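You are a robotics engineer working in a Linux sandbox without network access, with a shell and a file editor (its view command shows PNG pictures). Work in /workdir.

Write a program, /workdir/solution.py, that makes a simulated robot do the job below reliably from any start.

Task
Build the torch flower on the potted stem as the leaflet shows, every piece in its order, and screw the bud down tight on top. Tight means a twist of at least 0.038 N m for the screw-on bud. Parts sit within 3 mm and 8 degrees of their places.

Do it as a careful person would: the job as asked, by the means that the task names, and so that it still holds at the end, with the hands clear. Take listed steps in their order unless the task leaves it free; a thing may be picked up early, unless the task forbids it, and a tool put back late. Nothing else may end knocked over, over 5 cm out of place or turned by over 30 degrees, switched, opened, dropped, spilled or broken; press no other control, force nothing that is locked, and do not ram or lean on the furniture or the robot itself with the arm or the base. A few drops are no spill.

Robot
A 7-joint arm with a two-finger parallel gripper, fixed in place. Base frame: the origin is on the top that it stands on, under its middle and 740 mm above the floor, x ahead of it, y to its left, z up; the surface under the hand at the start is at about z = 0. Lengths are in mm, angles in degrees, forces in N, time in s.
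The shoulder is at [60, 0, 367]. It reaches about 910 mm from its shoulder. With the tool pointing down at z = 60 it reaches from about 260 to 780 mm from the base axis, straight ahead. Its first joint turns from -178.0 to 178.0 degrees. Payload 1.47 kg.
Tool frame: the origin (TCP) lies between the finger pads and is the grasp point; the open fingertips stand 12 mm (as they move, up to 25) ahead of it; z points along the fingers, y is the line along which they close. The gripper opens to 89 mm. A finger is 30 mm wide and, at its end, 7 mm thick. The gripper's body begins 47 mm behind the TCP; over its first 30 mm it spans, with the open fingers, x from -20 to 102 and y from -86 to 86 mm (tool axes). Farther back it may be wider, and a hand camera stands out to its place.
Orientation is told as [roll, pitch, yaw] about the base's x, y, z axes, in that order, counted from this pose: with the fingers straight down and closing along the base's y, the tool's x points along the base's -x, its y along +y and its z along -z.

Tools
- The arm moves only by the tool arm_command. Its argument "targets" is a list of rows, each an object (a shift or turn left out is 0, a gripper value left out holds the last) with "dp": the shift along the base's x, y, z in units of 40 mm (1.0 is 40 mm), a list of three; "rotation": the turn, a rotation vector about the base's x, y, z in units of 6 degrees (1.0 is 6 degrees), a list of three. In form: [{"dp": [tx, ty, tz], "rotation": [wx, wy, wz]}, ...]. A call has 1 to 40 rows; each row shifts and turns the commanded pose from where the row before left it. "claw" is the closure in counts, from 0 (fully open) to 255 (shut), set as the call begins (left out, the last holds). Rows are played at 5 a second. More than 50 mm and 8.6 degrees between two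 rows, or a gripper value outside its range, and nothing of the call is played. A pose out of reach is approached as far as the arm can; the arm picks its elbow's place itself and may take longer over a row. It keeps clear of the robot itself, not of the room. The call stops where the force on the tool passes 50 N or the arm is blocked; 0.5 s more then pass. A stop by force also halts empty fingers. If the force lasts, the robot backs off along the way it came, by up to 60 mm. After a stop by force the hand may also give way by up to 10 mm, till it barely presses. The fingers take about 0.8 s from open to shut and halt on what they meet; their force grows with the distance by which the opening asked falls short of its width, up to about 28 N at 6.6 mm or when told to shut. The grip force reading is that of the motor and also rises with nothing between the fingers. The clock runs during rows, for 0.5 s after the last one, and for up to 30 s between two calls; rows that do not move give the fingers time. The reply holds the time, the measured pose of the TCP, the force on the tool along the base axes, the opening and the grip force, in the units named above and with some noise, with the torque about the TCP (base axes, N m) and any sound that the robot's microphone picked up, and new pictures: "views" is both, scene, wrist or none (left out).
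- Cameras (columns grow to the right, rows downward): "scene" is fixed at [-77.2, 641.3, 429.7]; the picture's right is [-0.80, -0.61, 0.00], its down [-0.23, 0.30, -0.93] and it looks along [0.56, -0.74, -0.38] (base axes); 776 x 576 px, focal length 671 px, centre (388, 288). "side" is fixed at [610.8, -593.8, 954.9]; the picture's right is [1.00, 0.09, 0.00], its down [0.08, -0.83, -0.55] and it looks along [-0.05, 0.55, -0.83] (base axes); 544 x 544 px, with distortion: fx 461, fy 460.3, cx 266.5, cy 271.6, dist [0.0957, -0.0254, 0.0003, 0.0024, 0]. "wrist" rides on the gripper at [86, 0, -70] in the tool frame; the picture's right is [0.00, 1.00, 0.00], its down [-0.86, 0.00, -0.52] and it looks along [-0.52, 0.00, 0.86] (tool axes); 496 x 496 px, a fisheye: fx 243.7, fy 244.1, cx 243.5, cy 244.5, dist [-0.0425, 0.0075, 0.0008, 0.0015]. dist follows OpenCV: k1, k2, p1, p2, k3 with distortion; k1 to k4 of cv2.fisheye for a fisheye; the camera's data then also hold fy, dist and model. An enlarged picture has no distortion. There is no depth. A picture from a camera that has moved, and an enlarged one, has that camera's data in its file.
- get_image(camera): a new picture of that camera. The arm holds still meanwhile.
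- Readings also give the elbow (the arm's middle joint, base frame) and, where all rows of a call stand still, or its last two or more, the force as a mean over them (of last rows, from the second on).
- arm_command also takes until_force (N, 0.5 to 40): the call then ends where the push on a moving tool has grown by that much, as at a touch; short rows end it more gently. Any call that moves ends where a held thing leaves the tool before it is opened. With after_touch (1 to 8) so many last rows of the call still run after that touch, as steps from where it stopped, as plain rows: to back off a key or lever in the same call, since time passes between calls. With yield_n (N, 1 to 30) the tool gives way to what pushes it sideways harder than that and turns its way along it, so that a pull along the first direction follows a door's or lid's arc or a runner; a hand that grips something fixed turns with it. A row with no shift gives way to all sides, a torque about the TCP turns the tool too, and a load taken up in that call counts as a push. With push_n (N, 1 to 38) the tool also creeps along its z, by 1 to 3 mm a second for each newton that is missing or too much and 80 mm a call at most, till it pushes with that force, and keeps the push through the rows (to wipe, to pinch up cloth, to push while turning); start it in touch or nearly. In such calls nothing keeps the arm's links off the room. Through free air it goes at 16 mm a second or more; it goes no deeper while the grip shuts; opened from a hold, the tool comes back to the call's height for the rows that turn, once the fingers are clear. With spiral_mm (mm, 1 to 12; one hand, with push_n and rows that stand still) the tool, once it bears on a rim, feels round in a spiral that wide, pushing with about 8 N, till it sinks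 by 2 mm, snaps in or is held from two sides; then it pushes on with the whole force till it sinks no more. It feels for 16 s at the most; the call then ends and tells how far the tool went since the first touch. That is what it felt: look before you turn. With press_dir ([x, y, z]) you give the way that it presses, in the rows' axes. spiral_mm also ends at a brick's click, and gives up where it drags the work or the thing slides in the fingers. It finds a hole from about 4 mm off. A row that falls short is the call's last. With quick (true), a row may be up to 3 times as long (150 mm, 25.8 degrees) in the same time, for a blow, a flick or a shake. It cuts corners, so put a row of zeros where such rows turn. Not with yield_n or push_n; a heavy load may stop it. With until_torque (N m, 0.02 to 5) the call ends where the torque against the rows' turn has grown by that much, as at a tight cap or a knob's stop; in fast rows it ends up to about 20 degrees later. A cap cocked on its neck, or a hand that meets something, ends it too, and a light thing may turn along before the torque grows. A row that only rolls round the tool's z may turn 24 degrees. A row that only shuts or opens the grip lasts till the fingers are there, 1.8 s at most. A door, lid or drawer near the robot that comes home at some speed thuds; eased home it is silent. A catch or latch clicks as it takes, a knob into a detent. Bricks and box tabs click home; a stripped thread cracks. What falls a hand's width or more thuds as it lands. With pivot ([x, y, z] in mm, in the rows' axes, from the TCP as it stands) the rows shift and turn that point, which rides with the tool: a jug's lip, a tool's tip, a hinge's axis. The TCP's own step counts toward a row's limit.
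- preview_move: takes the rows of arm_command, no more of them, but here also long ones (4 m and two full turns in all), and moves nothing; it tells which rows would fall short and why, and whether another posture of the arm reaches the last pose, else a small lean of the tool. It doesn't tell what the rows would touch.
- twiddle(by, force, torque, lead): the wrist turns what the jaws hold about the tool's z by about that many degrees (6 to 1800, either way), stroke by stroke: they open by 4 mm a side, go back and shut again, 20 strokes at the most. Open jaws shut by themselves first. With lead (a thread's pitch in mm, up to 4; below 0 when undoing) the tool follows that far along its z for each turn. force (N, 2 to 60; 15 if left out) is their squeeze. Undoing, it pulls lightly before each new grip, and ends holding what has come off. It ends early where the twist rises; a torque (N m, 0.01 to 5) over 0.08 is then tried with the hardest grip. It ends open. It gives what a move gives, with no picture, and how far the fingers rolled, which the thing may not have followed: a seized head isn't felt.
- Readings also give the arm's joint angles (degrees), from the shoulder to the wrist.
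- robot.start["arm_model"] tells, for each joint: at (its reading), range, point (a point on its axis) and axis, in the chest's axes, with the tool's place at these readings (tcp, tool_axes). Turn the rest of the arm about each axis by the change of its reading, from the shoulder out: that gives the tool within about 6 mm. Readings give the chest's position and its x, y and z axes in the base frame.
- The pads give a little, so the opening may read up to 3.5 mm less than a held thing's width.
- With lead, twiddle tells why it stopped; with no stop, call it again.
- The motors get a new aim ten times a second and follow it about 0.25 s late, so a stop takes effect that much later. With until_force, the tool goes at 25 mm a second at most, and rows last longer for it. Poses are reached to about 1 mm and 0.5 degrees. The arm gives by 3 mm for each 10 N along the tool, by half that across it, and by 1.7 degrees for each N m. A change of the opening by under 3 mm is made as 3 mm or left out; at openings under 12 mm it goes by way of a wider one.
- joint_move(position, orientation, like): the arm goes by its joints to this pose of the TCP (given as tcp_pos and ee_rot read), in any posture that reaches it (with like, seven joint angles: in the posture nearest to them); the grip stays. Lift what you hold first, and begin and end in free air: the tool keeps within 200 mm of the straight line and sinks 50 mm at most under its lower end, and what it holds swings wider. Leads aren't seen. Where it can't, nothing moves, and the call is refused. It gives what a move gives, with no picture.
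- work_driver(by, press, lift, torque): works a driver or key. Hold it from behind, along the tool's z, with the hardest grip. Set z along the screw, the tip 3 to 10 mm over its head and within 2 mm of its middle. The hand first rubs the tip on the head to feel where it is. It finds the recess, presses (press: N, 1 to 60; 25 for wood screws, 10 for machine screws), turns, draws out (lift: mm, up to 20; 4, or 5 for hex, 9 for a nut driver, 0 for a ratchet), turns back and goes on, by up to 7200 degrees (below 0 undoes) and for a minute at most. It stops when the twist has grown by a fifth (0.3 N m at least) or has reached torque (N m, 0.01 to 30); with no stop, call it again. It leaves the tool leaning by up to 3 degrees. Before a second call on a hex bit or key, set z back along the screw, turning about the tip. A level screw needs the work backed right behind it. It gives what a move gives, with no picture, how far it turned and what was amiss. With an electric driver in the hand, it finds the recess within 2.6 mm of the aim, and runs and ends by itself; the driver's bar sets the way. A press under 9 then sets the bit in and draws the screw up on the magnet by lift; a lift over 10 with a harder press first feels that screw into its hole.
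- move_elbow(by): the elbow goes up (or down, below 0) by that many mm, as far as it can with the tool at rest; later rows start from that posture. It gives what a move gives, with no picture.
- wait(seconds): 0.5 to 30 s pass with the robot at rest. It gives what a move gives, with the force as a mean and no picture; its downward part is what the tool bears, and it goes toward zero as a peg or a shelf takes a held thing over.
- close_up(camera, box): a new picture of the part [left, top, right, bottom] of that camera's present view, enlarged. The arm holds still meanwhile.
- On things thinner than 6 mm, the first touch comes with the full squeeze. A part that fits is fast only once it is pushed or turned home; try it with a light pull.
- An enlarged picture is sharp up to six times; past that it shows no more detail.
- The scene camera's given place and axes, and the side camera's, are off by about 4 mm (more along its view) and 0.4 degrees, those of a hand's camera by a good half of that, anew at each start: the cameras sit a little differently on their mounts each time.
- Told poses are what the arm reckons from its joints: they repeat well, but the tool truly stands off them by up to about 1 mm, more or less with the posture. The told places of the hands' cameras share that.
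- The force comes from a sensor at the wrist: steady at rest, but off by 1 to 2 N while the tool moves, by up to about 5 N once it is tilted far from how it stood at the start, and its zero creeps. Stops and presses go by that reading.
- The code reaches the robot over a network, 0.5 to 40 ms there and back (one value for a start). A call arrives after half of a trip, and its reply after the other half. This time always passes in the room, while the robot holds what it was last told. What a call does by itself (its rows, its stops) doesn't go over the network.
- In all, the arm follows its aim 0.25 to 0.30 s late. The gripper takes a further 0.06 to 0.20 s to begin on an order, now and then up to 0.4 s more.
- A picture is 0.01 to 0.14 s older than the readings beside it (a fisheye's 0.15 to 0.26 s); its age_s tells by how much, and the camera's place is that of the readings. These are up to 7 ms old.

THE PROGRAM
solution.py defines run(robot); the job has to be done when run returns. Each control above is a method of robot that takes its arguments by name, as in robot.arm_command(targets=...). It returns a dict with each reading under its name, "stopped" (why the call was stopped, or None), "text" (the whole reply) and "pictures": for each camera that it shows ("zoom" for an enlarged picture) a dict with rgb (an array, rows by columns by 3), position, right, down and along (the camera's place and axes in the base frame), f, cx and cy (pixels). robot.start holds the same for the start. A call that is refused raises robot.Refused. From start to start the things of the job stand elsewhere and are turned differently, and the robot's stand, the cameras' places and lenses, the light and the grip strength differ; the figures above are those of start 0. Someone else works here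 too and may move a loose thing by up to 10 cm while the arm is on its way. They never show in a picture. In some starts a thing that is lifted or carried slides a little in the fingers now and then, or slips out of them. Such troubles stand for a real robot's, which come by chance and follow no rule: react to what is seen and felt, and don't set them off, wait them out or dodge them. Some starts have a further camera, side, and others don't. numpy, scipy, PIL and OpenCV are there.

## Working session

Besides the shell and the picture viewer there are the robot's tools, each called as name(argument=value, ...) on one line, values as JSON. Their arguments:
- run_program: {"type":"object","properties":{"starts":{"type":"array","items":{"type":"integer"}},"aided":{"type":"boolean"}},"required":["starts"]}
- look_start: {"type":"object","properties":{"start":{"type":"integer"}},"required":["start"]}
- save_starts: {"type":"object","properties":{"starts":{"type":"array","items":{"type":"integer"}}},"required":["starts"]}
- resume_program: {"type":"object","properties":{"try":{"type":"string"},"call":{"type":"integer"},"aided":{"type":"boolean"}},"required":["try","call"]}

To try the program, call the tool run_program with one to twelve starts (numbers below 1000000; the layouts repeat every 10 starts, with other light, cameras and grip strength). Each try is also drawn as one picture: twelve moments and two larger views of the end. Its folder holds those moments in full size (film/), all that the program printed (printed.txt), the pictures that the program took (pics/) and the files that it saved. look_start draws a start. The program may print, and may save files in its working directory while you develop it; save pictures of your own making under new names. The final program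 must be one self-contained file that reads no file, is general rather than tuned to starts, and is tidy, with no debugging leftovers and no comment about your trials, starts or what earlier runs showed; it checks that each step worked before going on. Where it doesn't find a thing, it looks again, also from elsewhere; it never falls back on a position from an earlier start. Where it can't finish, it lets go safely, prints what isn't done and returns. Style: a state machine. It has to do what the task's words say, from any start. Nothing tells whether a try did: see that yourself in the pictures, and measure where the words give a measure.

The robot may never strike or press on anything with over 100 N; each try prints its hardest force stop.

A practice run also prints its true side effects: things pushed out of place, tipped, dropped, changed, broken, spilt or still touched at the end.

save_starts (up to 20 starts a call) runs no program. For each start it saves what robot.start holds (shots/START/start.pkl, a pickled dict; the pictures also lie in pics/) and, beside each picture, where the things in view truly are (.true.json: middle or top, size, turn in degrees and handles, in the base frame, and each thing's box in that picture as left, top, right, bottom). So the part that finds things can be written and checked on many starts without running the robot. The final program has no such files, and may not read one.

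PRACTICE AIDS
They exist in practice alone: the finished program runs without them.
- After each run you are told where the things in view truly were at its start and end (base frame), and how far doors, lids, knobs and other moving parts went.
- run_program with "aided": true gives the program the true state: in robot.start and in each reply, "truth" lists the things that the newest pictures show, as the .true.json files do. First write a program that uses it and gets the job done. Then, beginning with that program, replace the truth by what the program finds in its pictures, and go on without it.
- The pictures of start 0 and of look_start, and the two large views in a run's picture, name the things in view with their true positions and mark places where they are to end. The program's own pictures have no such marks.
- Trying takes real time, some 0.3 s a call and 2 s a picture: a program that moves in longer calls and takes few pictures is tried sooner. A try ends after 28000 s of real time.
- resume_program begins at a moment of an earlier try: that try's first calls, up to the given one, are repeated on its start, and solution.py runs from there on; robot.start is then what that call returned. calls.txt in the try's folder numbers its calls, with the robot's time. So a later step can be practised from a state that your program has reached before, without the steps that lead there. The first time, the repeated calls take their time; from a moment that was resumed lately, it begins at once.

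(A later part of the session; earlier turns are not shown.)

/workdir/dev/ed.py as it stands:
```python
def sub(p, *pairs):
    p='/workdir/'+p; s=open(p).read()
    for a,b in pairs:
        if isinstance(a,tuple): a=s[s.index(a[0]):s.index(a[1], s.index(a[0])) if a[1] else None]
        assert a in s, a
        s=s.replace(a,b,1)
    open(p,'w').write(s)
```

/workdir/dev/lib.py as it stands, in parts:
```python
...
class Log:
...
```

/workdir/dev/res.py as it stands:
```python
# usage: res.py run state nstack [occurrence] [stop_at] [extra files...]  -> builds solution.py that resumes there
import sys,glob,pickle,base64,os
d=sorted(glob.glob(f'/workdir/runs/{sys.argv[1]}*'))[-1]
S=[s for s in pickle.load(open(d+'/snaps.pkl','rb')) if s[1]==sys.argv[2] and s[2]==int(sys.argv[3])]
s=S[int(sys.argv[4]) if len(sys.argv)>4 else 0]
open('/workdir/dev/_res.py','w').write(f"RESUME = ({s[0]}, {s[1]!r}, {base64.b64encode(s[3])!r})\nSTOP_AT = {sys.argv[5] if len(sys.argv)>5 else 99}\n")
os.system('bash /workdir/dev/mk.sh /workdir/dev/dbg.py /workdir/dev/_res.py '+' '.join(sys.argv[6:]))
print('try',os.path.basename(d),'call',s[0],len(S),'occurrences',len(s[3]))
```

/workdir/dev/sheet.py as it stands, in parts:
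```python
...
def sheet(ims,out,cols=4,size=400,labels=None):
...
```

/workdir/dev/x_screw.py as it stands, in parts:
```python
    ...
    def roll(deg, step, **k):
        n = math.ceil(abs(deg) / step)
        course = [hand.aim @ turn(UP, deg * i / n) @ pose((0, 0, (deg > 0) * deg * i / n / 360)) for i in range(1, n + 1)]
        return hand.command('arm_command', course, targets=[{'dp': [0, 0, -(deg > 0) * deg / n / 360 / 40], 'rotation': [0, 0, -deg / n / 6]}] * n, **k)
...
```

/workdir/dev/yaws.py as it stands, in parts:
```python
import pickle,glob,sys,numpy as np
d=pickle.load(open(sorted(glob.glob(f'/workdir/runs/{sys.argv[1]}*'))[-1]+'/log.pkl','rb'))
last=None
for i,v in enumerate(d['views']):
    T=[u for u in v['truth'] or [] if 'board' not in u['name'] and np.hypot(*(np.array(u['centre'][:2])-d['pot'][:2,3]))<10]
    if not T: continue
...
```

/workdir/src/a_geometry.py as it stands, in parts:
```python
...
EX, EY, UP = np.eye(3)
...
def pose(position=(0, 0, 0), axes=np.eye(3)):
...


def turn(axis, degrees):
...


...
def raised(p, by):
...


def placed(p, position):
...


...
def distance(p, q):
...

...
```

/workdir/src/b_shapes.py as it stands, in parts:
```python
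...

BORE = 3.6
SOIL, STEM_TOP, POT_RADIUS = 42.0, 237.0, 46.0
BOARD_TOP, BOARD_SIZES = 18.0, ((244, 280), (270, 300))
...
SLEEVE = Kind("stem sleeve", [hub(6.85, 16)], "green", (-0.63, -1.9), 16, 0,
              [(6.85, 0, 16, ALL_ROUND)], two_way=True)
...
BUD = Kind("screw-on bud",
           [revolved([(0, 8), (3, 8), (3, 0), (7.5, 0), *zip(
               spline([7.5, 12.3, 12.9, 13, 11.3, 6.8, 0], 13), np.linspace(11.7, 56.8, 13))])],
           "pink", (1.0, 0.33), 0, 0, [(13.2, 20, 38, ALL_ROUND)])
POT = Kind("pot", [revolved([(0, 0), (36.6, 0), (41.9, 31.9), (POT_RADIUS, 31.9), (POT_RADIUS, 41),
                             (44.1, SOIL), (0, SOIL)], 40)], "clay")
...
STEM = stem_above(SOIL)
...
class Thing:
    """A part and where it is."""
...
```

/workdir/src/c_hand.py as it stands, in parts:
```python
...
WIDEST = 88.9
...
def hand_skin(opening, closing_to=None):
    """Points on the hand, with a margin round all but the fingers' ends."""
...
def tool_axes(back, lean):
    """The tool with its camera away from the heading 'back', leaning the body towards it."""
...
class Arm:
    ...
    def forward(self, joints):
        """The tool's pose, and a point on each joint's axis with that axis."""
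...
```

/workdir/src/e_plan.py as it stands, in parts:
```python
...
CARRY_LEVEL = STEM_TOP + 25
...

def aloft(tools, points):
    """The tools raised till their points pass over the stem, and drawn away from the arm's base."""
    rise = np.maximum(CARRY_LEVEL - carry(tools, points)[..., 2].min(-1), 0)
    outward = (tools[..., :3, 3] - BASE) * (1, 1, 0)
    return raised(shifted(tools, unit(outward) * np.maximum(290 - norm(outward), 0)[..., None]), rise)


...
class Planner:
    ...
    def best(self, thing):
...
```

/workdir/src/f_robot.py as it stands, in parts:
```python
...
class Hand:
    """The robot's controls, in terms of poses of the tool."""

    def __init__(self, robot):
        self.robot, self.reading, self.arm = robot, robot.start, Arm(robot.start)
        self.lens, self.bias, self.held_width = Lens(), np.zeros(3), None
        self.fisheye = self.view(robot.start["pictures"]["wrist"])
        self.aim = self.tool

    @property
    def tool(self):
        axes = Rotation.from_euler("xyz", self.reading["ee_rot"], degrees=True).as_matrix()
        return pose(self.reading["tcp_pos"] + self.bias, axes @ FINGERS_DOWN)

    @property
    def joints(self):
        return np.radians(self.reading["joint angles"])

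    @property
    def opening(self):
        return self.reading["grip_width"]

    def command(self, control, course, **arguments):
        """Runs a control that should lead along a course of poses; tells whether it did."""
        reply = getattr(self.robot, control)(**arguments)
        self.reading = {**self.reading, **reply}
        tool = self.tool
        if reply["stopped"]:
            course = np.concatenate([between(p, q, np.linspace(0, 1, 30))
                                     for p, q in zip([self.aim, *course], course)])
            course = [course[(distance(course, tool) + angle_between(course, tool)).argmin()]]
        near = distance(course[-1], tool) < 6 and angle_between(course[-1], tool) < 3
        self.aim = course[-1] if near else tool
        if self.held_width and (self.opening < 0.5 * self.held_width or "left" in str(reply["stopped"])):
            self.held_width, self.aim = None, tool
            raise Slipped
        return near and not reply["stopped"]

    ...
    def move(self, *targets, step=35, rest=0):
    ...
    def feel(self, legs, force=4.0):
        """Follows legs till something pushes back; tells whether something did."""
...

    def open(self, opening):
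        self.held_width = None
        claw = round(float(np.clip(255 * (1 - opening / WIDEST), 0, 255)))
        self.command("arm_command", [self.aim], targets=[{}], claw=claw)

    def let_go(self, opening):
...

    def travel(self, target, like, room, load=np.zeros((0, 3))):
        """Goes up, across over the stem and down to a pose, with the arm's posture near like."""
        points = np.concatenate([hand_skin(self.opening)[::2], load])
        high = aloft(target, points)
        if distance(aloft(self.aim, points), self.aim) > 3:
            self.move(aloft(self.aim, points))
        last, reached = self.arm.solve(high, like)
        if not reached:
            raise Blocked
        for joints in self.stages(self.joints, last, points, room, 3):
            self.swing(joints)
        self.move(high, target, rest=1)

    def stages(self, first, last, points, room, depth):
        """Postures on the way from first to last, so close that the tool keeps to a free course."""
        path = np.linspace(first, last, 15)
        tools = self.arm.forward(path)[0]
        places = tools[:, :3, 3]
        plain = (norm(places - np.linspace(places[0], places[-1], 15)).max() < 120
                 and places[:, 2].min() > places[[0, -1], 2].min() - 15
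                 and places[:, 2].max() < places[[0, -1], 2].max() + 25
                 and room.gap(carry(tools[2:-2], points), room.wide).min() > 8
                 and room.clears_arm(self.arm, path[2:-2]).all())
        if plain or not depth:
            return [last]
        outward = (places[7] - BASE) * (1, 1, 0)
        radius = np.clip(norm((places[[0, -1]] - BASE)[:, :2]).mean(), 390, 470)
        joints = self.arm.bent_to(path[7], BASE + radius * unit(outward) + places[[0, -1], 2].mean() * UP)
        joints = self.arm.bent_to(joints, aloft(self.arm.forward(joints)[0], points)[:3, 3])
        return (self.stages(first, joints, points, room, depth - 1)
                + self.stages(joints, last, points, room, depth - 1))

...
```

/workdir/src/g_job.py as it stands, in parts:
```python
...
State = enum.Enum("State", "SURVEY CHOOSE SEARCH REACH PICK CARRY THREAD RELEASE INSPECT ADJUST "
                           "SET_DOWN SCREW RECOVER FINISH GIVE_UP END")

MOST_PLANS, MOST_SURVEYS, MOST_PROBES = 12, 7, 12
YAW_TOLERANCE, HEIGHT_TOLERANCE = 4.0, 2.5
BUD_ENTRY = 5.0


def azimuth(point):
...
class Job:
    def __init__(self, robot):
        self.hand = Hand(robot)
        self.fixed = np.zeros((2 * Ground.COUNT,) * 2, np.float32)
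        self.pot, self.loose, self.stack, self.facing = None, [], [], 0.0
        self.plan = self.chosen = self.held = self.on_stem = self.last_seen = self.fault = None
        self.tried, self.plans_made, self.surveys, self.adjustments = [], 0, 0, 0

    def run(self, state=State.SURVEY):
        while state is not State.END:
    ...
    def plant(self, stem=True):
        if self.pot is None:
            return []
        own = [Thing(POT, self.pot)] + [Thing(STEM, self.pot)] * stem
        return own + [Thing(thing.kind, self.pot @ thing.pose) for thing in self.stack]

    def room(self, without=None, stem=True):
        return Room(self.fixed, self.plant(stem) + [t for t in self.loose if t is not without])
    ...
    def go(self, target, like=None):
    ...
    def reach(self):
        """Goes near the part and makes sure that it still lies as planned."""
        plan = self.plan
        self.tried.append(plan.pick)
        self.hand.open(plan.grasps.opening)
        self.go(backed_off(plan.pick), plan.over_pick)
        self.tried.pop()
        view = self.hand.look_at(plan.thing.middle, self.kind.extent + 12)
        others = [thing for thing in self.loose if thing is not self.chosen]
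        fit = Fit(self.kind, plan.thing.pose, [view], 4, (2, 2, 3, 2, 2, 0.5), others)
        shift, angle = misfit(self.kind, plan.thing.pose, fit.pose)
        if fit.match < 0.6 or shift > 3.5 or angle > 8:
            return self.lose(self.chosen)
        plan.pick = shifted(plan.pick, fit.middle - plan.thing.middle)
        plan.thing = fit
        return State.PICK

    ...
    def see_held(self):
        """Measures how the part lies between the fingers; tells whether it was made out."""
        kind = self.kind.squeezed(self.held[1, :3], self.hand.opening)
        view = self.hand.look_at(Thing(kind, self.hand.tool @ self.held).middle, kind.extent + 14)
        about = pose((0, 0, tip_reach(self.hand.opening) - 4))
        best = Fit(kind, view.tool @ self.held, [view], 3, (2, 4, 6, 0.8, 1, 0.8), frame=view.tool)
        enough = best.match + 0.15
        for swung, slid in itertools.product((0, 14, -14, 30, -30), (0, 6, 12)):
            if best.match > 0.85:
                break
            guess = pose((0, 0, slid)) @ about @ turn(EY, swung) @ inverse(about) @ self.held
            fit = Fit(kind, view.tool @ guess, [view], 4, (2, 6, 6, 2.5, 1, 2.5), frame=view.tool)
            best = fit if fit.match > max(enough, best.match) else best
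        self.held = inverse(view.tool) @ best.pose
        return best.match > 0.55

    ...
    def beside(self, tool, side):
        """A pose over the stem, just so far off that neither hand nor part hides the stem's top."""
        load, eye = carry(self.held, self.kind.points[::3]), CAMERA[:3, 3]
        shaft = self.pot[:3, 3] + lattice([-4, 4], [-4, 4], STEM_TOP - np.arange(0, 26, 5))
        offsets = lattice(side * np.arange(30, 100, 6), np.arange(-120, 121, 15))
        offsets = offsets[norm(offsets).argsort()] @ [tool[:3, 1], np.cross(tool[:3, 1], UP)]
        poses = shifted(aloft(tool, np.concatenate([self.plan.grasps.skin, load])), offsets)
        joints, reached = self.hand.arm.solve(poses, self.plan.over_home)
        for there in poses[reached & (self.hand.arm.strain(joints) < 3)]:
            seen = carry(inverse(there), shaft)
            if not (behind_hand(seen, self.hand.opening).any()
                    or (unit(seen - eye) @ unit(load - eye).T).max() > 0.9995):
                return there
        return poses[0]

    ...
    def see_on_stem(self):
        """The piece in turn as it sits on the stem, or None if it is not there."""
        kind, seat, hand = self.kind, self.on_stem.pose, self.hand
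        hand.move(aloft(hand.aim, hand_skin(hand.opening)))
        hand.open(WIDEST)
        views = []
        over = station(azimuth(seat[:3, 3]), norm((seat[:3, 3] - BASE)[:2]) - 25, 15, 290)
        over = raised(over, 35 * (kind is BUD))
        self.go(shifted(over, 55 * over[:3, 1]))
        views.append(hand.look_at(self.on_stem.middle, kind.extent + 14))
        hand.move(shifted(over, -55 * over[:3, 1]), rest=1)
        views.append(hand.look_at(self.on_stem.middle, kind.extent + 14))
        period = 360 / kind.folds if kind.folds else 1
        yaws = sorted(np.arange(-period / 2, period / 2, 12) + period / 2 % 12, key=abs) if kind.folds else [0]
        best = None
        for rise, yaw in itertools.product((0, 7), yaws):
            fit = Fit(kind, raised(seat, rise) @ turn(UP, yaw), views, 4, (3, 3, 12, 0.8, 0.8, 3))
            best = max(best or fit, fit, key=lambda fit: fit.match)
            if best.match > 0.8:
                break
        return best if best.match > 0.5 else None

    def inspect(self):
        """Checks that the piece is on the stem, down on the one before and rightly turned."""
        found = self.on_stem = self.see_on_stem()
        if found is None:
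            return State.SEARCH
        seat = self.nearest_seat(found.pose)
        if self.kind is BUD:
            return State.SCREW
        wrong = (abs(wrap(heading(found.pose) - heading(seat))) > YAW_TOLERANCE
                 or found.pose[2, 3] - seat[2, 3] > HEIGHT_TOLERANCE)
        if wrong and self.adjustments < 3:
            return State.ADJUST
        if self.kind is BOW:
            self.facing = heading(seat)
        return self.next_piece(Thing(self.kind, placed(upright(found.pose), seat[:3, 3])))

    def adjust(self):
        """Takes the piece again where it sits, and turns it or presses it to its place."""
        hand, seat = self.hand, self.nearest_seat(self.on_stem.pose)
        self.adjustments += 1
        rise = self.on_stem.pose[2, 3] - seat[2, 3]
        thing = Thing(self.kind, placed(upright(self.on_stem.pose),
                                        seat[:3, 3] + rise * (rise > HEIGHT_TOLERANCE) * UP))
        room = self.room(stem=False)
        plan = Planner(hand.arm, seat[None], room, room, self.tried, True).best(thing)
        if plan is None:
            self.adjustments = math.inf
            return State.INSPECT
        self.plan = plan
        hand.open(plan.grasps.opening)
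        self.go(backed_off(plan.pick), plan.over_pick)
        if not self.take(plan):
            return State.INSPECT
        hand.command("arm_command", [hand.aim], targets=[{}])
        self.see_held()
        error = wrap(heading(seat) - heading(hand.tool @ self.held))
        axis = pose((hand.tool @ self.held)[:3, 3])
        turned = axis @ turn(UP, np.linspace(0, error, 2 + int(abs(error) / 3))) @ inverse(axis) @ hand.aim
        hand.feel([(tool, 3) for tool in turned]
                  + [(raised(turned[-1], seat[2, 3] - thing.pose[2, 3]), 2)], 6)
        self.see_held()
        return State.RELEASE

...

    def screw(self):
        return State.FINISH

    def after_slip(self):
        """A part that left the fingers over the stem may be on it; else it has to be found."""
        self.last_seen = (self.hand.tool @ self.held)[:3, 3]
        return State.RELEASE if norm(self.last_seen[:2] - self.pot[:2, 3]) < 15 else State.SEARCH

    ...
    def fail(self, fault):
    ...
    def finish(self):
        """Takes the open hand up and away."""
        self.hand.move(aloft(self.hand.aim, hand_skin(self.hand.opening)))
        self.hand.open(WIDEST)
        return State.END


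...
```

```bash
cd /workdir; python dev/lg.py 020_start43 . ZZZ | cut -c1-170 | head -70; python dev/yaws.py 020_start43 | tail -1; grep -c heard runs/020_start43/log.txt
```

```text
zero [0.03,0.03,0.03] [1.0,-0.3,-1.0] [275.6,-383.1,276.5] bud 260.0 100.0 pot -162.0 rel 262.0 cup 308.0
after [0.03,0.03,0.04] [0.9,-0.8,-1.0] [275.1,-382.7,275.4] bud 259.0 162.0 pot -162.0 rel 324.0 cup 308.0
after [0.02,0.02,0.02] [1.2,-0.8,-0.9] [275.3,-383.2,277.1] bud 258.0 -138.0 pot -162.0 rel 24.0 cup 308.0
after [0.02,0.03,0.03] [0.0,-0.1,2.5] [274.6,-382.8,277.8] bud 257.0 -76.0 pot -162.0 rel 86.0 cup 308.0
after [0.03,0.03,0.04] [0.5,-0.2,-0.7] [275.2,-383.0,278.5] bud 257.0 -16.0 pot -162.0 rel 146.0 cup 308.0
after [0.03,0.03,0.03] [0.9,-1.1,-0.5] [275.0,-382.8,279.2] bud 256.0 44.0 pot -162.0 rel 206.0 cup 308.0 |RECOVER |RELEASE |INSPECT
  fit#0 screw-on bud 0.95 moved [0.1,-0.7,-4.6] 1.2deg err[0.8,-1.3,-0.2] tilt 0.4/0
zero [0.03,0.03,0.04] [1.1,-0.3,-0.5] [275.7,-383.2,275.8] bud 256.0 44.0 pot -162.0 rel 206.0 cup 308.0
after [0.02,0.02,0.02] [0.8,-0.4,-0.8] [275.5,-383.3,274.8] bud 255.0 104.0 pot -162.0 rel 266.0 cup 308.0
after [0.02,0.02,0.02] [0.9,-0.7,-1.0] [275.6,-383.3,275.7] bud 254.0 164.0 pot -162.0 rel 326.0 cup 308.0
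after [0.04,0.11,0.08] [0.0,-0.5,-0.1] [275.4,-382.8,276.6] bud 254.0 -132.0 pot -35.0 rel 263.0 cup 315.0
after [0.02,0.01,0.0] [0.6,-0.3,-0.7] [275.2,-382.9,277.5] bud 254.0 -58.0 pot 40.0 rel 262.0 cup 321.0
after [0.07,0.01,-0.02] [2.6,-0.2,2.1] [275.9,-383.0,279.1] bud 254.0 6.0 pot 103.0 rel 263.0 cup 325.0
after [-0.01,0.01,0.01] [0.1,-0.8,-0.6] [275.8,-383.3,279.2] bud 254.0 76.0 pot 174.0 rel 262.0 cup 325.0
after [0.02,0.03,0.03] [1.2,0.7,-0.9] [275.5,-382.8,280.0] bud 254.0 136.0 pot -127.0 rel 263.0 cup 326.0 |RECOVER |RELEASE |INSPECT
  fit#1 screw-on bud 0.95 moved [0.2,0.1,-6.3] 2.8deg err[0.8,-1.5,0.1] tilt 0.4/0
zero [0.03,0.03,0.04] [1.3,-0.3,-0.7] [275.4,-383.3,276.6] bud 254.0 136.0 pot -127.0 rel 263.0 cup 326.0
after [0.04,0.03,0.02] [0.6,-0.6,-0.1] [275.3,-383.1,275.7] bud 254.0 -163.0 pot -65.0 rel 262.0 cup 326.0
after [-0.04,-0.01,0.0] [1.8,-0.5,-0.8] [275.6,-383.1,276.3] bud 254.0 -98.0 pot -1.0 rel 263.0 cup 327.0
after [0.01,0.02,0.03] [1.9,0.1,-0.7] [275.5,-382.9,277.2] bud 254.0 -38.0 pot 59.0 rel 263.0 cup 326.0
after [0.04,0.04,0.04] [1.9,-0.1,-0.5] [275.5,-382.7,277.8] bud 254.0 21.0 pot 119.0 rel 262.0 cup 325.0
after [-0.03,-0.03,-0.04] [0.1,-1.2,-0.8] [275.1,-383.7,279.0] bud 254.0 88.0 pot -175.0 rel 263.0 cup 325.0
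after [0.01,0.03,0.03] [1.8,-0.2,-0.5] [275.3,-382.6,279.6] bud 254.0 152.0 pot -111.0 rel 263.0 cup 326.0 |RECOVER |RELEASE |INSPECT
  fit#2 screw-on bud 0.93 moved [0.7,-0.5,-6.2] 0.8deg err[0.3,-1.0,0.2] tilt 0.3/0
zero [0.03,0.03,0.03] [1.7,0.1,-0.4] [275.5,-382.9,276.3] bud 254.0 152.0 pot -111.0 rel 263.0 cup 326.0
after [0.05,0.04,0.03] [0.7,0.0,-0.3] [275.8,-382.9,275.3] bud 254.0 -137.0 pot -39.0 rel 262.0 cup 327.0
after [0.03,0.03,0.04] [1.0,-0.2,-0.8] [275.6,-382.7,276.2] bud 254.0 -73.0 pot 25.0 rel 262.0 cup 327.0
after [0.03,0.03,0.03] [1.8,1.1,-0.4] [275.5,-382.7,277.2] bud 254.0 -8.0 pot 89.0 rel 263.0 cup 325.0
after [0.02,0.03,0.04] [1.4,1.0,-0.6] [275.5,-382.4,277.6] bud 254.0 51.0 pot 148.0 rel 263.0 cup 327.0
after [0.11,0.1,0.09] [1.2,0.0,2.5] [275.5,-382.4,278.8] bud 254.0 116.0 pot -147.0 rel 263.0 cup 325.0
after [0.05,0.05,0.04] [1.3,0.4,2.9] [275.6,-382.9,280.5] bud 254.0 -179.0 pot -81.0 rel 262.0 cup 324.0
after [0.03,0.01,0.01] [1.1,0.5,-0.4] [275.5,-382.9,273.7] bud 254.0 -112.0 pot -14.0 rel 262.0 cup 324.0
pressed [-0.03,0.0,0.03] [0.9,0.8,2.3] [275.4,-383.2,275.3] bud 254.0 -112.0 pot -14.0 rel 262.0 cup 324.0
more [0.03,0.03,0.04] [1.8,-0.6,1.7] [274.9,-383.4,275.3] bud 254.0 -114.0 pot -17.0 rel 263.0 cup 325.0
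more [0.03,0.03,0.03] [0.4,0.7,3.2] [274.5,-383.2,275.3] bud 254.0 -118.0 pot -21.0 rel 263.0 cup 325.0
more [0.14,0.09,0.09] [1.7,-0.1,3.0] [275.1,-383.1,275.1] bud 254.0 -121.0 pot -24.0 rel 263.0 cup 325.0
more [0.14,0.13,0.11] [1.9,-0.1,2.5] [275.0,-383.1,275.0] bud 254.0 -125.0 pot -27.0 rel 262.0 cup 325.0
more [0.17,0.14,0.12] [1.7,0.2,2.7] [275.2,-383.1,275.0] bud 254.0 -128.0 pot -30.0 rel 262.0 cup 324.0
open [0.04,0.03,0.04] [1.4,0.2,-0.6] [275.2,-383.0,273.5] bud 254.0 -128.0 pot -30.0 rel 262.0 cup 324.0
open [0.04,0.04,0.04] [1.3,0.2,-0.6] [275.2,-383.0,273.5] bud 254.0 -128.0 pot -30.0 rel 262.0 cup 324.0 |FINISH
STACK [(ribbon bow,0.0),(leaf pair,-0.2),(leaf pair,2.2),(calyx,-1.2),(large whorl,0.1),(medium whorl,0.1),(small whorl,-0.4),(wide petal cup,-0.3),(medium petal cup,-1.2
40 insp weig118:-30 ribb57:-90 leaf71:91 leaf101:-135 caly128:85 larg142:-138 medi157:150 smal176:-124 wide196:23 medi212:99 narr227:-66 scre254:-128
0
```

```bash
cd /workdir; cat > /tmp/a.py <<'EOF'
exec(open('/workdir/dev/lib.py').read())
ims=[];lab=[]
for n in ['010_start33','011_start33','012_start33','015_start23','016_start43']:
    try: L=Log(n)
    except Exception as e: print(n,e); continue
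    seen=set()
    for i,f in enumerate(L.fits):
        if f['kind']=='stem sleeve' and f['state'] in('carry','reach','inspect') and f['views'][0] not in seen:
            j=f['views'][0]; seen.add(j)
            if f['state']=='carry' or n>'015': ims.append(L[j].rgb); lab.append(f"{n[:3]} {i} {f['state']} {f['match']:.2f}")
sheet(ims[-15:],'v/a.png',5,260,lab[-15:])
EOF
python /tmp/a.py
```

```text
(no output)
```

View /workdir/v/a.png

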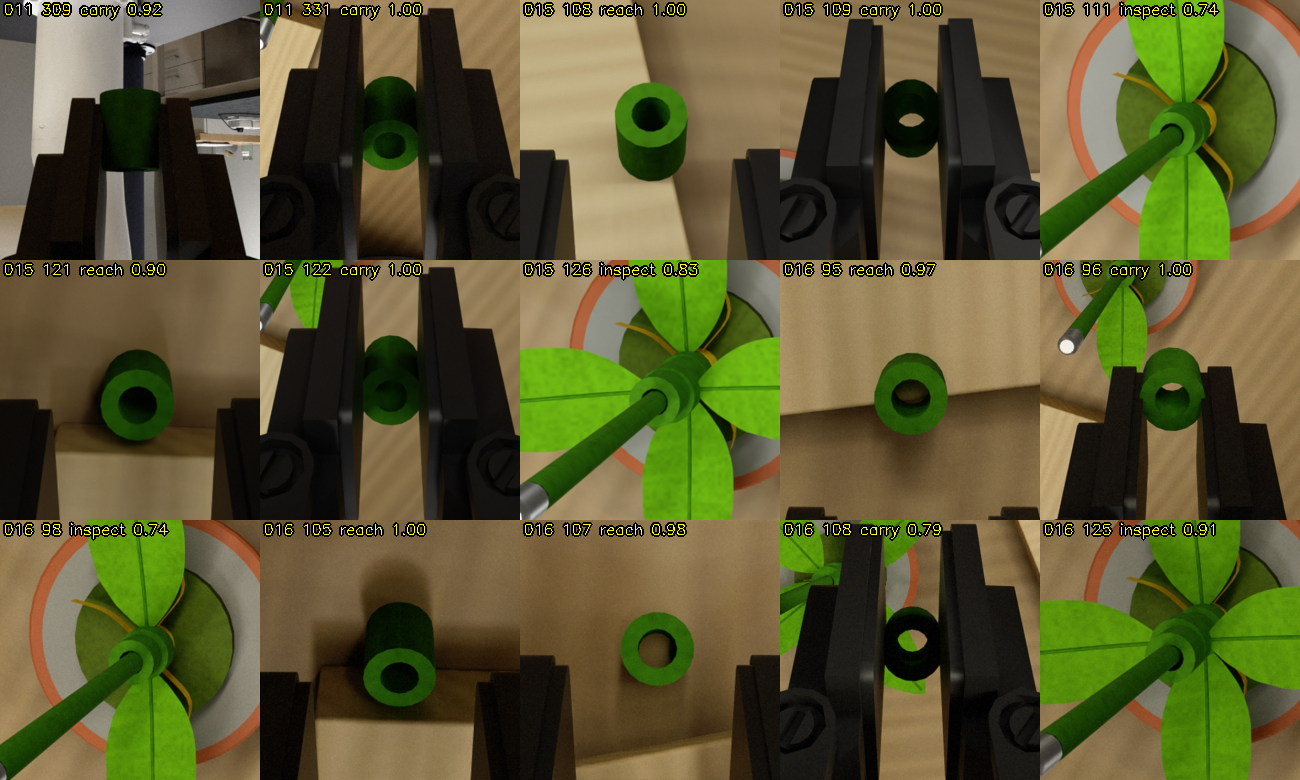

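```bash
cd /workdir; cat > /tmp/e3.py <<'EOF'
exec(open('dev/ed.py').read())
sub('src/e_plan.py',
 ('def aloft(tools, points):', 'def aloft(tools, points, level=CARRY_LEVEL):'),
 ('rise = np.maximum(CARRY_LEVEL - carry', 'rise = np.maximum(level - carry'),
)
sub('src/f_robot.py',
 ('        self.aim = self.tool\n\n', '        self.aim, self.level = self.tool, CARRY_LEVEL\n\n'),
 (('    def travel(self', '        last, reached'),
'''    def roll(self, degrees, step, torque=None):
        """Turns about the tool's z, following the thread if it holds; tells whether it got round."""
        count = math.ceil(abs(degrees) / step)
        turns = degrees * np.arange(1, count + 1) / count
        lead = THREAD_PITCH / 360 * bool(self.held_width)
        row = {"dp": [0, 0, -lead * turns[0] / 40], "rotation": [0, 0, -turns[0] / 6]}
        return self.command("arm_command", raised(self.aim @ turn(UP, turns), -lead * turns),
                            targets=[row] * count, **({"until_torque": torque} if torque else {}))

    def rise(self, points):
        """Lifts these points of the hand, and of what it holds, over the plant."""
        high = aloft(self.aim, points, self.level)
        if distance(high, self.aim) > 3:
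            self.move(high)

    def travel(self, target, like, room, load=np.zeros((0, 3))):
        """Goes up, across over the plant and down to a pose, with the arm's posture near like."""
        points = np.concatenate([hand_skin(self.opening)[::2], load])
        high = aloft(target, points, self.level)
        self.rise(points)
'''),
 ('aloft(self.arm.forward(joints)[0], points)[:3, 3])', 'aloft(self.arm.forward(joints)[0], points, self.level)[:3, 3])'),
)
sub('src/b_shapes.py', ('BORE = 3.6\n', 'BORE, THREAD_PITCH = 3.6, 1.0\n'))
sub('src/g_job.py',
 ('BUD_ENTRY = 5.0\n', 'BUD_ENTRY, BUD_GRIP, BUD_OPENING = 5.0, 276.0, 36.0\nSEAT_TORQUE, TIGHT_TORQUE = 0.035, 0.07\n'),
 ('MOST_PLANS, MOST_SURVEYS, MOST_PROBES = 12, 7, 12', 'MOST_PLANS, MOST_SURVEYS, MOST_PROBES, MOST_STROKES = 12, 7, 12, 14'),
 ('''        own = [Thing(POT, self.pot)] + [Thing(STEM, self.pot)] * stem
''', '''        own = [Thing(POT, self.pot)]
        if stem:
            own += [Thing(STEM, self.pot)] + [self.on_stem] * bool(self.on_stem)
'''),
 ('fit.match < 0.6 or shift > 3.5', 'fit.match < 0.4 or shift > 3.5'),
 ('return best.match > 0.55', 'return best.match > 0.4'),
 ('side * np.arange(30, 100, 6)', 'side * np.arange(90 if self.kind is SLEEVE else 30, 110, 6)'),
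 ('''        hand.move(aloft(hand.aim, hand_skin(hand.opening)))
        hand.open(WIDEST)
        views = []
''', '''        hand.level = CARRY_LEVEL + 35 * (kind is BUD)
        hand.rise(hand_skin(hand.opening))
        hand.open(WIDEST)
        views = []
'''),
 ('        over = raised(over, 35 * (kind is BUD))\n', '        over = raised(over, hand.level - CARRY_LEVEL)\n'),
 ('''        if found is None:
            return State.SEARCH
''', '''        if found is None:
            self.hand.level = CARRY_LEVEL
            return State.SEARCH
'''),
 ('''        if self.kind is BUD:
            return State.SCREW
''', '''        if self.kind is BUD:
            return State.FINISH if self.tight and found.pose[2, 3] < self.level + 3 else State.SCREW
'''),
 ('self.tried, self.plans_made, self.surveys, self.adjustments = [], 0, 0, 0\n', 'self.tried, self.plans_made, self.surveys, self.adjustments = [], 0, 0, 0\n        self.strokes, self.tight = 0, False\n'),
 (('    def screw(self):', '    def after_slip'),
'''    def stroke(self):
        """Turns the held bud as far as the wrist goes; tells whether it came tight on the way.

        A rocking pot may feel like the bud's seat, so each stop is tried again with a firm twist,
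        pressing the pot on the table.
        """
        hand = self.hand
        while (room := 150 - math.degrees(hand.joints[6])) > 30:
            if not hand.roll(room - 20, 8, SEAT_TORQUE):
                hand.move(raised(hand.aim, -2))
                if not hand.roll(20, 2, TIGHT_TORQUE):
                    return True
                hand.move(raised(hand.aim, 2))
        return False

    def screw(self):
        """Takes the bud from above and turns it down, stroke by stroke, till it is tight."""
        hand, axis = self.hand, self.pot[:3, 3]
        grip = placed(tool_axes(azimuth(axis) - 30, 0), axis + BUD_GRIP * UP)
        hand.open(BUD_OPENING)
        self.go(raised(grip, 45))
        self.tight = False
        while not self.tight:
            self.strokes += 1
            if self.strokes > MOST_STROKES:
                return self.fail("it did not come tight")
            hand.aim = hand.tool
            if hand.feel([(placed(hand.aim, grip[:3, 3]), 5)], 3) or not hand.grip(BUD.grips[0][0] * 2):
                break
            self.tight = self.stroke()
            hand.open(BUD_OPENING)
            if not self.tight:
                hand.roll(-145 - math.degrees(hand.joints[6]), 20)
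        hand.let_go(BUD_OPENING)
        return State.INSPECT

'''),
 ('''        self.hand.move(aloft(self.hand.aim, hand_skin(self.hand.opening)))
        self.hand.open(WIDEST)
        return State.END''', '''        self.hand.rise(hand_skin(self.hand.opening))
        self.hand.open(WIDEST)
        return State.END'''),
)
EOF
python /tmp/e3.py; cat > dev/x_def.py <<'EOF'
DEFAULTS = dict(strokes=0, tight=False)
def prepare(job): job.hand.level = 297
EOF
python dev/res.py 016_start43 screw 13 0 99 dev/x_def.py
```

```text
try 016_start43 call 624 1 occurrences 39950
```

resume_program(try="016_start43", call=624, aided=true)

```text
start 43: the program ran to its end; ended at 979 s after 58 calls; force stops 0; side effects: none; picture: runs/021_start43/film.png
truly, at the start (base frame, mm): weighted stem pot middle [276.0, -383.0, 118.0], turned -162.0 degrees; moss disc middle [226.0, -90.0, 23.0], turned -78.0 degrees; ribbon bow middle [259.0, -240.0, 24.0], turned 154.0 degrees; leaf pair middle [452.0, 20.0, 25.0], turned 51.0 degrees; stem sleeve middle [484.0, -233.0, 8.0], turned 33.0 degrees; leaf pair middle [414.0, -122.0, 26.0], turned 50.0 degrees; stem sleeve middle [347.0, -248.0, 26.0], turned 31.0 degrees; calyx middle [311.0, -157.0, 24.0], turned -78.0 degrees; large whorl middle [418.0, -726.0, 26.0], turned -90.0 degrees; medium whorl middle [423.0, -585.0, 26.0], turned -90.0 degrees; small whorl middle [263.0, -758.0, 29.0], turned -81.0 degrees; wide petal cup middle [320.0, -576.0, 35.0], turned 56.0 degrees; medium petal cup middle [241.0, -582.0, 35.0], turned -87.0 degrees; narrow petal cup middle [129.0, -694.0, 17.0], turned -135.0 degrees; screw-on bud middle [309.0, 23.0, 12.0], turned 123.0 degrees; greenery board middle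 [336.0, -129.0, 13.0], turned -78.0 degrees
truly, at the end (base frame, mm): weighted stem pot middle [275.0, -384.0, 118.0], turned 158.0 degrees; moss disc middle [275.0, -385.0, 46.0], turned 99.0 degrees; ribbon bow middle [273.0, -384.0, 57.0], turned 80.0 degrees; leaf pair middle [274.0, -385.0, 71.0], turned -100.0 degrees; stem sleeve middle [275.0, -384.0, 114.0], turned -112.0 degrees; leaf pair middle [275.0, -384.0, 101.0], turned 9.0 degrees; stem sleeve middle [275.0, -384.0, 85.0], turned -173.0 degrees; calyx middle [273.0, -386.0, 128.0], turned -135.0 degrees; large whorl middle [277.0, -384.0, 142.0], turned 3.0 degrees; medium whorl middle [276.0, -386.0, 157.0], turned -70.0 degrees; small whorl middle [274.0, -384.0, 176.0], turned 15.0 degrees; wide petal cup middle [274.0, -384.0, 196.0], turned 163.0 degrees; medium petal cup middle [274.0, -384.0, 212.0], turned -114.0 degrees; narrow petal cup middle [274.0, -383.0, 227.0], turned 106.0 degrees; screw-on bud middle [275.0, -384.0, 254.0], turned 66.0 degrees; greenery board middle [336.0, -129.0, 13.0], turned -78.0 degrees
13:screw inspect finish
```

```bash
cd /workdir; python dev/lg.py 021_start43 . ZZZ j | grep -v claw | cut -c1-170 | head -70; python dev/yaws.py 021_start43 | tail -1
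```

```text
 |SCREW
   c626 834s joint {[275.3,-382.8,321.9]} [275.2,-382.6,322.1] F [1.0,-0.4,-0.8] T 0.03 w 35.5 [-55,-5,-6,124,0,62,-150]
   c627 835s arm_c {3} [275.2,-382.6,322.2] F [1.1,-0.4,-1.0] T 0.03 w 35.5 [-55,-5,-6,124,0,62,-150]
   c628 838s arm_c {10,uf3} [275.5,-383.3,275.3] F [1.1,-0.3,-0.7] T 0.03 w 35.5 [-55,-2,-6,128,0,54,-150]
   c630 847s arm_c {36,until_torque: 0.035} [275.0,-382.9,275.3] F [0.8,-0.8,-0.8] T 0.02 w 23.5 [-55,-2,-6,129,0,54,130]
   c632 851s arm_c {14} [275.1,-383.0,275.3] F [1.1,-0.4,-1.0] T 0.02 w 36.5 [-45,-2,-16,128,-1,54,-145]
   c633 852s arm_c {1,uf3} [276.0,-383.4,277.6] F [0.7,-0.4,-0.8] T 0.02 w 36.5 [-45,-2,-16,128,-1,54,-145]
   c635 864s arm_c {35,until_torque: 0.035} [275.2,-383.0,276.6] F [0.7,-0.4,-1.2] T 0.03 w 24.0 [-47,-2,-13,128,-1,54,130]
   c637 868s arm_c {14} [275.5,-382.8,276.6] F [0.9,-0.2,-0.5] T 0.04 w 35.5 [-39,-3,-22,128,-1,54,-145]
   c638 869s arm_c {1,uf3} [275.3,-382.8,276.6] F [0.9,-0.3,-0.6] T 0.04 w 35.5 [-39,-3,-22,128,-1,54,-145]
   c640 879s arm_c {35,until_torque: 0.035} [275.3,-382.3,276.0] F [1.1,-0.4,-0.7] T 0.02 w 24.5 [-42,-2,-18,128,-1,54,130]
   c642 884s arm_c {14} [274.8,-382.9,276.1] F [1.2,-0.5,-0.7] T 0.04 w 36.0 [-35,-3,-26,128,-2,54,-145]
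   c643 885s arm_c {1,uf3} [275.2,-382.4,277.4] F [1.1,-0.5,-0.7] T 0.04 w 36.0 [-34,-3,-26,128,-2,54,-144]
   c645 894s arm_c {35,until_torque: 0.035} [275.5,-382.3,276.5] F [0.1,-0.3,-1.1] T 0.02 w 24.5 [-39,-2,-21,128,-1,54,130]
   c647 898s arm_c {14} [276.4,-382.2,276.9] F [1.0,-0.4,-1.0] T 0.04 w 36.0 [-31,-3,-29,128,-2,54,-145]
   c648 899s arm_c {1,uf3} [274.8,-383.0,277.0] F [1.0,-0.3,-0.8] T 0.03 w 36.0 [-32,-2,-29,128,-2,54,-145]
   c650 908s arm_c {35,until_torque: 0.035} [275.1,-383.0,276.2] F [1.7,0.2,-0.8] T 0.03 w 24.0 [-37,-2,-23,128,-1,54,130]
   c652 913s arm_c {14} [274.4,-383.1,276.7] F [0.8,-1.1,-1.0] T 0.03 w 35.5 [-30,-3,-31,128,-2,54,-145]
   c653 914s arm_c {1,uf3} [276.1,-382.5,276.8] F [1.1,-0.6,-0.7] T 0.03 w 35.5 [-30,-3,-31,128,-2,54,-145]
   c655 923s arm_c {35,until_torque: 0.035} [275.6,-382.4,276.0] F [1.5,-0.2,-1.0] T 0.03 w 23.5 [-36,-2,-24,128,-1,54,129]
   c657 928s arm_c {14} [275.7,-382.3,276.4] F [1.2,-0.3,-0.7] T 0.03 w 35.5 [-29,-3,-32,128,-2,54,-145]
   c658 929s arm_c {1,uf3} [275.0,-383.6,276.1] F [1.2,-0.4,-0.8] T 0.02 w 35.5 [-29,-3,-32,128,-2,54,-145]
   c660 940s arm_c {35,until_torque: 0.035} [275.3,-382.9,275.9] F [1.3,-0.3,-1.0] T 0.03 w 23.5 [-35,-3,-25,128,-2,54,130]
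   c662 945s arm_c {14} [275.3,-383.0,276.4] F [0.9,-0.3,-0.4] T 0.02 w 36.5 [-28,-3,-32,128,-2,54,-145]
   c663 946s arm_c {1,uf3} [275.3,-383.1,276.4] F [0.9,-0.4,-0.6] T 0.03 w 36.5 [-28,-3,-32,128,-2,54,-145]
   c665 957s arm_c {35,until_torque: 0.035} [275.5,-382.7,275.8] F [0.6,0.3,-0.8] T 0.0 w 24.0 [-33,-3,-27,128,-1,54,79] ! row 30: the torque grew by the amount asked
   c666 957s arm_c {1} [275.6,-383.0,275.8] F [0.1,0.8,2.7] T 0.0 w 24.0 [-33,-2,-27,128,-1,54,79]
   c667 961s arm_c {10,until_torque: 0.07} [276.5,-383.8,275.8] F [0.7,-1.4,2.2] T 0.03 w 24.0 [-34,-2,-27,128,-1,53,99]
   c668 962s arm_c {1} [275.5,-383.3,275.9] F [1.7,-1.8,-1.2] T -0.01 w 24.0 [-34,-3,-27,129,-2,53,100]
   c669 963s arm_c {4,until_torque: 0.035} [276.0,-383.0,275.9] F [2.4,-0.1,-0.4] T 0.01 w 24.0 [-34,-3,-26,129,-1,53,113] ! row 3: the torque grew by the amount asked
   c670 964s arm_c {1} [276.8,-382.9,275.9] F [2.2,0.5,2.9] T -0.04 w 24.0 [-34,-3,-26,129,-1,53,113]
   c671 967s arm_c {10,until_torque: 0.07} [275.0,-383.9,275.9] F [1.0,-0.9,-0.3] T 0.01 w 24.0 [-34,-3,-26,129,-1,53,123] ! row 6: the torque grew by the amount asked
   c674 970s arm_c {4} [275.1,-383.6,320.9] F [0.9,-0.3,-0.9] T 0.02 w 35.5 [-34,-6,-26,124,-3,60,125] |INSPECT
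   c675 971s arm_c {1} [275.1,-383.7,324.1] F [0.8,-0.3,-0.8] T 0.02 w 35.5 [-34,-6,-26,124,-3,61,125]
   c677 976s joint {[215.3,-388.5,325.5]} [215.7,-388.6,325.5] F [1.2,-0.5,-0.5] T -0.01 w 88.8 [-67,-20,-2,142,2,43,-10]
   c678 977s arm_c {3} [215.7,-388.7,325.4] F [1.2,-0.5,-0.5] T 0.0 w 88.8 [-67,-20,-2,142,2,43,-10]
   c680 978s arm_c {5} [311.3,-333.9,325.6] F [1.1,0.0,-0.6] T 0.0 w 88.8 [-61,-20,9,142,1,43,7]
  fit#0 screw-on bud 0.91 moved [-0.4,-1.2,-5.8] 1.6deg err[0.3,-1.3,0.2] tilt 0.4/0 |FINISH
STACK [(ribbon bow,0.0),(leaf pair,-0.2),(leaf pair,2.2),(calyx,-1.2),(large whorl,0.1),(medium whorl,0.1),(small whorl,-0.4),(wide petal cup,-0.3),(medium petal cup,-1.2
0 insp weig118:158 ribb57:80 leaf71:-100 leaf101:9 caly128:-135 larg142:3 medi157:-70 smal176:15 wide196:163 medi212:-114 narr227:106 scre254:66
```

```bash
cd /workdir; cat > /tmp/e4.py <<'EOF'
exec(open('dev/ed.py').read())
sub('src/f_robot.py',
 ('    def command(self, control', '''    @property
    def twist(self):
        return self.reading["torque"][2]

    def command(self, control'''),
 ('    def open(self, opening):', '''    def pause(self):
        self.command("wait", [self.aim], seconds=0.5)

    def open(self, opening):'''),
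)
sub('src/g_job.py',
 ('SEAT_TORQUE, TIGHT_TORQUE = 0.035, 0.07', 'SEAT_TWIST, TIGHT_TWIST, WRIST_TRAVEL = 0.035, 0.06, 115.0'),
 ('MOST_STROKES = 12, 7, 12, 14', 'MOST_STROKES = 12, 7, 12, 16'),
 (('    def stroke(self):', '    def screw(self):'),
'''    def tighten(self, unloaded):
        """Presses the pot on the table and turns on by small steps; tells whether a firm twist lasts."""
        hand = self.hand
        hand.move(raised(hand.aim, -2.2))
        for _ in range(12):
            hand.roll(2.5, 2.5)
            if hand.twist - unloaded > TIGHT_TWIST:
                hand.pause()
                if hand.twist - unloaded > 0.8 * TIGHT_TWIST:
                    return True
        hand.move(raised(hand.aim, 2.2))
        return False

    def stroke(self, unloaded):
        """Turns the held bud as far as the wrist goes; tells whether it came tight on the way."""
        hand = self.hand
        while (room := WRIST_TRAVEL - math.degrees(hand.joints[6])) > 10:
            if not hand.roll(room, 7, SEAT_TWIST) and self.tighten(unloaded):
                return True
        return False

'''),
 ('tool_axes(azimuth(axis) - 30, 0)', 'tool_axes(azimuth(axis) + WRIST_TRAVEL - 180, 0)'),
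 (('''            if hand.feel([(placed(hand.aim, grip''', '        hand.let_go(BUD_OPENING)'),
'''            if hand.feel([(placed(hand.aim, grip[:3, 3]), 5)], 3):
                break
            unloaded = hand.twist
            hand.pause()
            unloaded = max(unloaded, hand.twist)
            if not hand.grip(2 * BUD.grips[0][0]):
                break
            self.tight = self.stroke(unloaded)
            hand.open(BUD_OPENING)
            if not self.tight:
                hand.roll(-WRIST_TRAVEL - math.degrees(hand.joints[6]), 20)
'''),
 ('        hand.command("arm_command", [hand.aim], targets=[{}])\n', '        hand.pause()\n'),
)
EOF
python /tmp/e4.py; python dev/res.py 016_start43 screw 13 0 99 dev/x_def.py
```

```text
try 016_start43 call 624 1 occurrences 39950
```

resume_program(try="016_start43", call=624, aided=true)

```text
start 43: the program ran to its end; ended at 1147 s after 206 calls; force stops 0; side effects: none; picture: runs/022_start43/film.png
truly, at the start (base frame, mm): weighted stem pot middle [276.0, -383.0, 118.0], turned -162.0 degrees; moss disc middle [226.0, -90.0, 23.0], turned -78.0 degrees; ribbon bow middle [259.0, -240.0, 24.0], turned 154.0 degrees; leaf pair middle [452.0, 20.0, 25.0], turned 51.0 degrees; stem sleeve middle [484.0, -233.0, 8.0], turned 33.0 degrees; leaf pair middle [414.0, -122.0, 26.0], turned 50.0 degrees; stem sleeve middle [347.0, -248.0, 26.0], turned 31.0 degrees; calyx middle [311.0, -157.0, 24.0], turned -78.0 degrees; large whorl middle [418.0, -726.0, 26.0], turned -90.0 degrees; medium whorl middle [423.0, -585.0, 26.0], turned -90.0 degrees; small whorl middle [263.0, -758.0, 29.0], turned -81.0 degrees; wide petal cup middle [320.0, -576.0, 35.0], turned 56.0 degrees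; medium petal cup middle [241.0, -582.0, 35.0], turned -87.0 degrees; narrow petal cup middle [129.0, -694.0, 17.0], turned -135.0 degrees; screw-on bud middle [309.0, 23.0, 12.0], turned 123.0 degrees; greenery board middle [336.0, -129.0, 13.0], turned -78.0 degrees
truly, at the end (base frame, mm): weighted stem pot middle [279.0, -379.0, 118.0], turned 110.0 degrees; moss disc middle [279.0, -380.0, 46.0], turned 51.0 degrees; ribbon bow middle [278.0, -377.0, 57.0], turned 32.0 degrees; leaf pair middle [279.0, -379.0, 71.0], turned -148.0 degrees; stem sleeve middle [279.0, -379.0, 114.0], turned -160.0 degrees; leaf pair middle [279.0, -379.0, 101.0], turned -39.0 degrees; stem sleeve middle [279.0, -379.0, 85.0], turned 139.0 degrees; calyx middle [277.0, -379.0, 128.0], turned 178.0 degrees; large whorl middle [281.0, -381.0, 142.0], turned -45.0 degrees; medium whorl middle [278.0, -381.0, 157.0], turned -118.0 degrees; small whorl middle [279.0, -379.0, 176.0], turned -33.0 degrees; wide petal cup middle [279.0, -379.0, 196.0], turned 115.0 degrees; medium petal cup middle [279.0, -379.0, 212.0], turned -163.0 degrees; narrow petal cup middle [280.0, -378.0, 227.0], turned 58.0 degrees; screw-on bud middle [279.0, -379.0, 254.0], turned 13.0 degrees; greenery board middle [336.0, -129.0, 13.0], turned -78.0 degrees
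13:screw inspect finish
```

```bash
cd /workdir; python dev/lg.py 022_start43 . ZZZ j | grep -v -E 'claw|uf3' | cut -c1-150 | tail -36; python dev/yaws.py 022_start43 | tail -1
```

```text
   c788 1101s arm_c {1} [276.1,-382.9,277.2] F [2.0,-1.3,2.3] T 0.05 w 24.0 [-29,-3,-31,128,-2,54,-45]
   c789 1101s arm_c {1} [275.9,-383.2,277.2] F [2.2,-2.0,1.7] T 0.0 w 24.0 [-29,-3,-31,128,-2,54,-42]
   c790 1102s arm_c {1} [275.6,-383.7,277.0] F [1.5,-1.8,2.8] T 0.03 w 24.0 [-30,-3,-31,128,-2,54,-40]
   c791 1103s arm_c {1} [275.9,-383.4,277.0] F [0.7,-1.8,2.5] T 0.04 w 24.0 [-30,-3,-31,128,-2,54,-38]
   c792 1104s arm_c {1} [274.8,-382.7,277.2] F [1.3,-1.9,-0.4] T 0.01 w 24.0 [-30,-3,-31,129,-2,54,-37]
   c793 1111s arm_c {22,until_torque: 0.035} [275.9,-381.6,277.1] F [1.1,-0.9,-0.8] T 0.01 w 23.5 [-33,-2,-28,128,-1,55,86] ! row 20: the torque grew 
   c794 1112s arm_c {1} [275.5,-382.5,277.1] F [0.7,-0.7,2.7] T 0.07 w 23.5 [-33,-2,-28,128,-1,55,86]
   c795 1112s arm_c {1} [275.4,-382.1,277.1] F [0.1,-0.4,3.4] T 0.05 w 23.5 [-33,-2,-28,128,-1,55,88]
   c796 1113s arm_c {1} [275.4,-382.1,277.1] F [-0.4,-0.2,3.3] T 0.04 w 23.5 [-33,-2,-28,128,-2,55,91]
   c797 1114s arm_c {1} [275.0,-382.3,276.8] F [-0.4,0.1,3.3] T 0.06 w 23.5 [-33,-2,-28,128,-1,55,93]
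   c798 1115s arm_c {1} [275.6,-381.8,276.9] F [-0.3,0.4,3.7] T 0.1 w 23.5 [-33,-2,-28,128,-1,55,96]
   c799 1116s wait {seconds: 0.5} [275.6,-381.8,276.9] F [-0.2,0.4,3.8] T 0.06 w 23.5 [-33,-2,-28,128,-1,55,96]
   c800 1116s arm_c {1} [275.5,-381.6,276.8] F [0.4,1.1,3.6] T 0.05 w 23.5 [-33,-2,-27,128,-1,55,98]
   c801 1117s arm_c {1} [275.8,-381.5,276.8] F [0.6,1.3,3.7] T 0.04 w 23.5 [-33,-2,-27,128,-1,55,101]
   c802 1118s arm_c {1} [276.2,-381.1,276.8] F [0.3,1.6,3.9] T 0.05 w 23.5 [-33,-2,-27,128,-1,55,104]
   c803 1119s arm_c {1} [276.6,-381.5,276.8] F [0.8,1.8,3.8] T 0.06 w 23.5 [-33,-2,-27,128,-1,55,106]
   c804 1120s arm_c {1} [276.4,-380.7,276.7] F [1.0,1.7,3.0] T 0.04 w 23.5 [-33,-2,-27,128,-1,55,108]
   c805 1120s arm_c {1} [276.2,-381.4,276.7] F [1.8,1.0,3.4] T 0.01 w 23.5 [-33,-2,-27,128,-1,55,111]
   c806 1121s arm_c {1} [277.0,-381.9,276.7] F [1.4,1.3,3.2] T 0.03 w 23.5 [-33,-2,-27,128,-1,54,113]
   c807 1122s arm_c {1} [277.1,-381.8,276.7] F [2.4,0.7,2.8] T 0.03 w 23.5 [-33,-2,-27,128,-1,54,116]
   c808 1123s arm_c {1} [276.0,-381.7,277.1] F [2.1,0.2,-0.3] T 0.02 w 23.5 [-33,-2,-27,128,-1,54,116]
   c810 1127s arm_c {12} [275.9,-381.7,277.0] F [1.6,-0.2,-0.6] T 0.02 w 36.5 [-27,-3,-33,129,-2,54,-114]
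   c812 1129s wait {seconds: 0.5} [275.4,-382.8,276.9] F [1.2,0.3,-0.4] T 0.01 w 36.5 [-27,-3,-33,129,-2,54,-114]
   c814 1131s arm_c {33,until_torque: 0.035} [275.6,-382.6,276.9] F [2.1,0.3,-0.5] T -0.04 w 23.5 [-27,-3,-33,129,-2,54,-114] ! row 2: the torque grew
   c815 1131s arm_c {1} [275.7,-383.0,277.0] F [1.3,1.2,3.0] T 0.01 w 23.5 [-27,-3,-33,129,-2,54,-114]
   c816 1132s arm_c {1} [276.4,-383.0,277.1] F [2.0,0.9,2.9] T 0.06 w 23.5 [-27,-3,-33,128,-2,54,-112]
   c817 1133s arm_c {1} [276.2,-383.5,277.1] F [2.5,-0.2,2.2] T 0.04 w 23.5 [-27,-3,-33,129,-2,53,-109]
   c818 1134s arm_c {1} [275.3,-383.3,277.1] F [1.3,-1.5,2.6] T 0.04 w 23.5 [-27,-3,-33,129,-2,53,-106]
   c819 1134s arm_c {1} [275.0,-383.0,277.0] F [0.4,-0.1,3.4] T 0.07 w 23.5 [-27,-3,-33,129,-2,53,-104]
   c820 1136s wait {seconds: 0.5} [275.0,-383.0,277.0] F [0.4,-0.1,3.6] T 0.06 w 23.5 [-27,-3,-33,129,-2,53,-104]
   c823 1139s arm_c {4} [274.7,-382.5,320.2] F [1.7,-0.5,-0.8] T 0.02 w 36.5 [-27,-7,-32,125,-4,60,-102] |INSPECT
   c825 1143s joint {[215.3,-388.5,325.5]} [214.6,-388.7,326.0] F [1.5,-0.2,-0.8] T -0.02 w 88.8 [-67,-20,-2,142,2,43,-9]
   c826 1144s arm_c {3} [214.6,-388.8,325.8] F [1.4,-0.3,-0.8] T -0.01 w 88.8 [-67,-20,-2,142,2,43,-10]
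   c828 1146s arm_c {5} [311.8,-334.3,325.7] F [1.5,-0.1,-0.5] T -0.03 w 88.8 [-62,-20,9,142,1,43,7]
  fit#0 screw-on bud 0.97 moved [3.6,3.3,-4.8] 2.2deg err[0.4,-1.8,1.2] tilt 0.4/0 |FINISH
STACK [(ribbon bow,0.0),(leaf pair,-0.2),(leaf pair,2.2),(calyx,-1.2),(large whorl,0.1),(medium whorl,0.1),(small whorl,-0.4),(wide petal cup,-0.3),(m
0 insp weig118:110 ribb57:32 leaf71:-148 leaf101:-39 caly128:178 larg142:-45 medi157:-118 smal176:-33 wide196:115 medi212:-163 narr227:58 scre254:13
```

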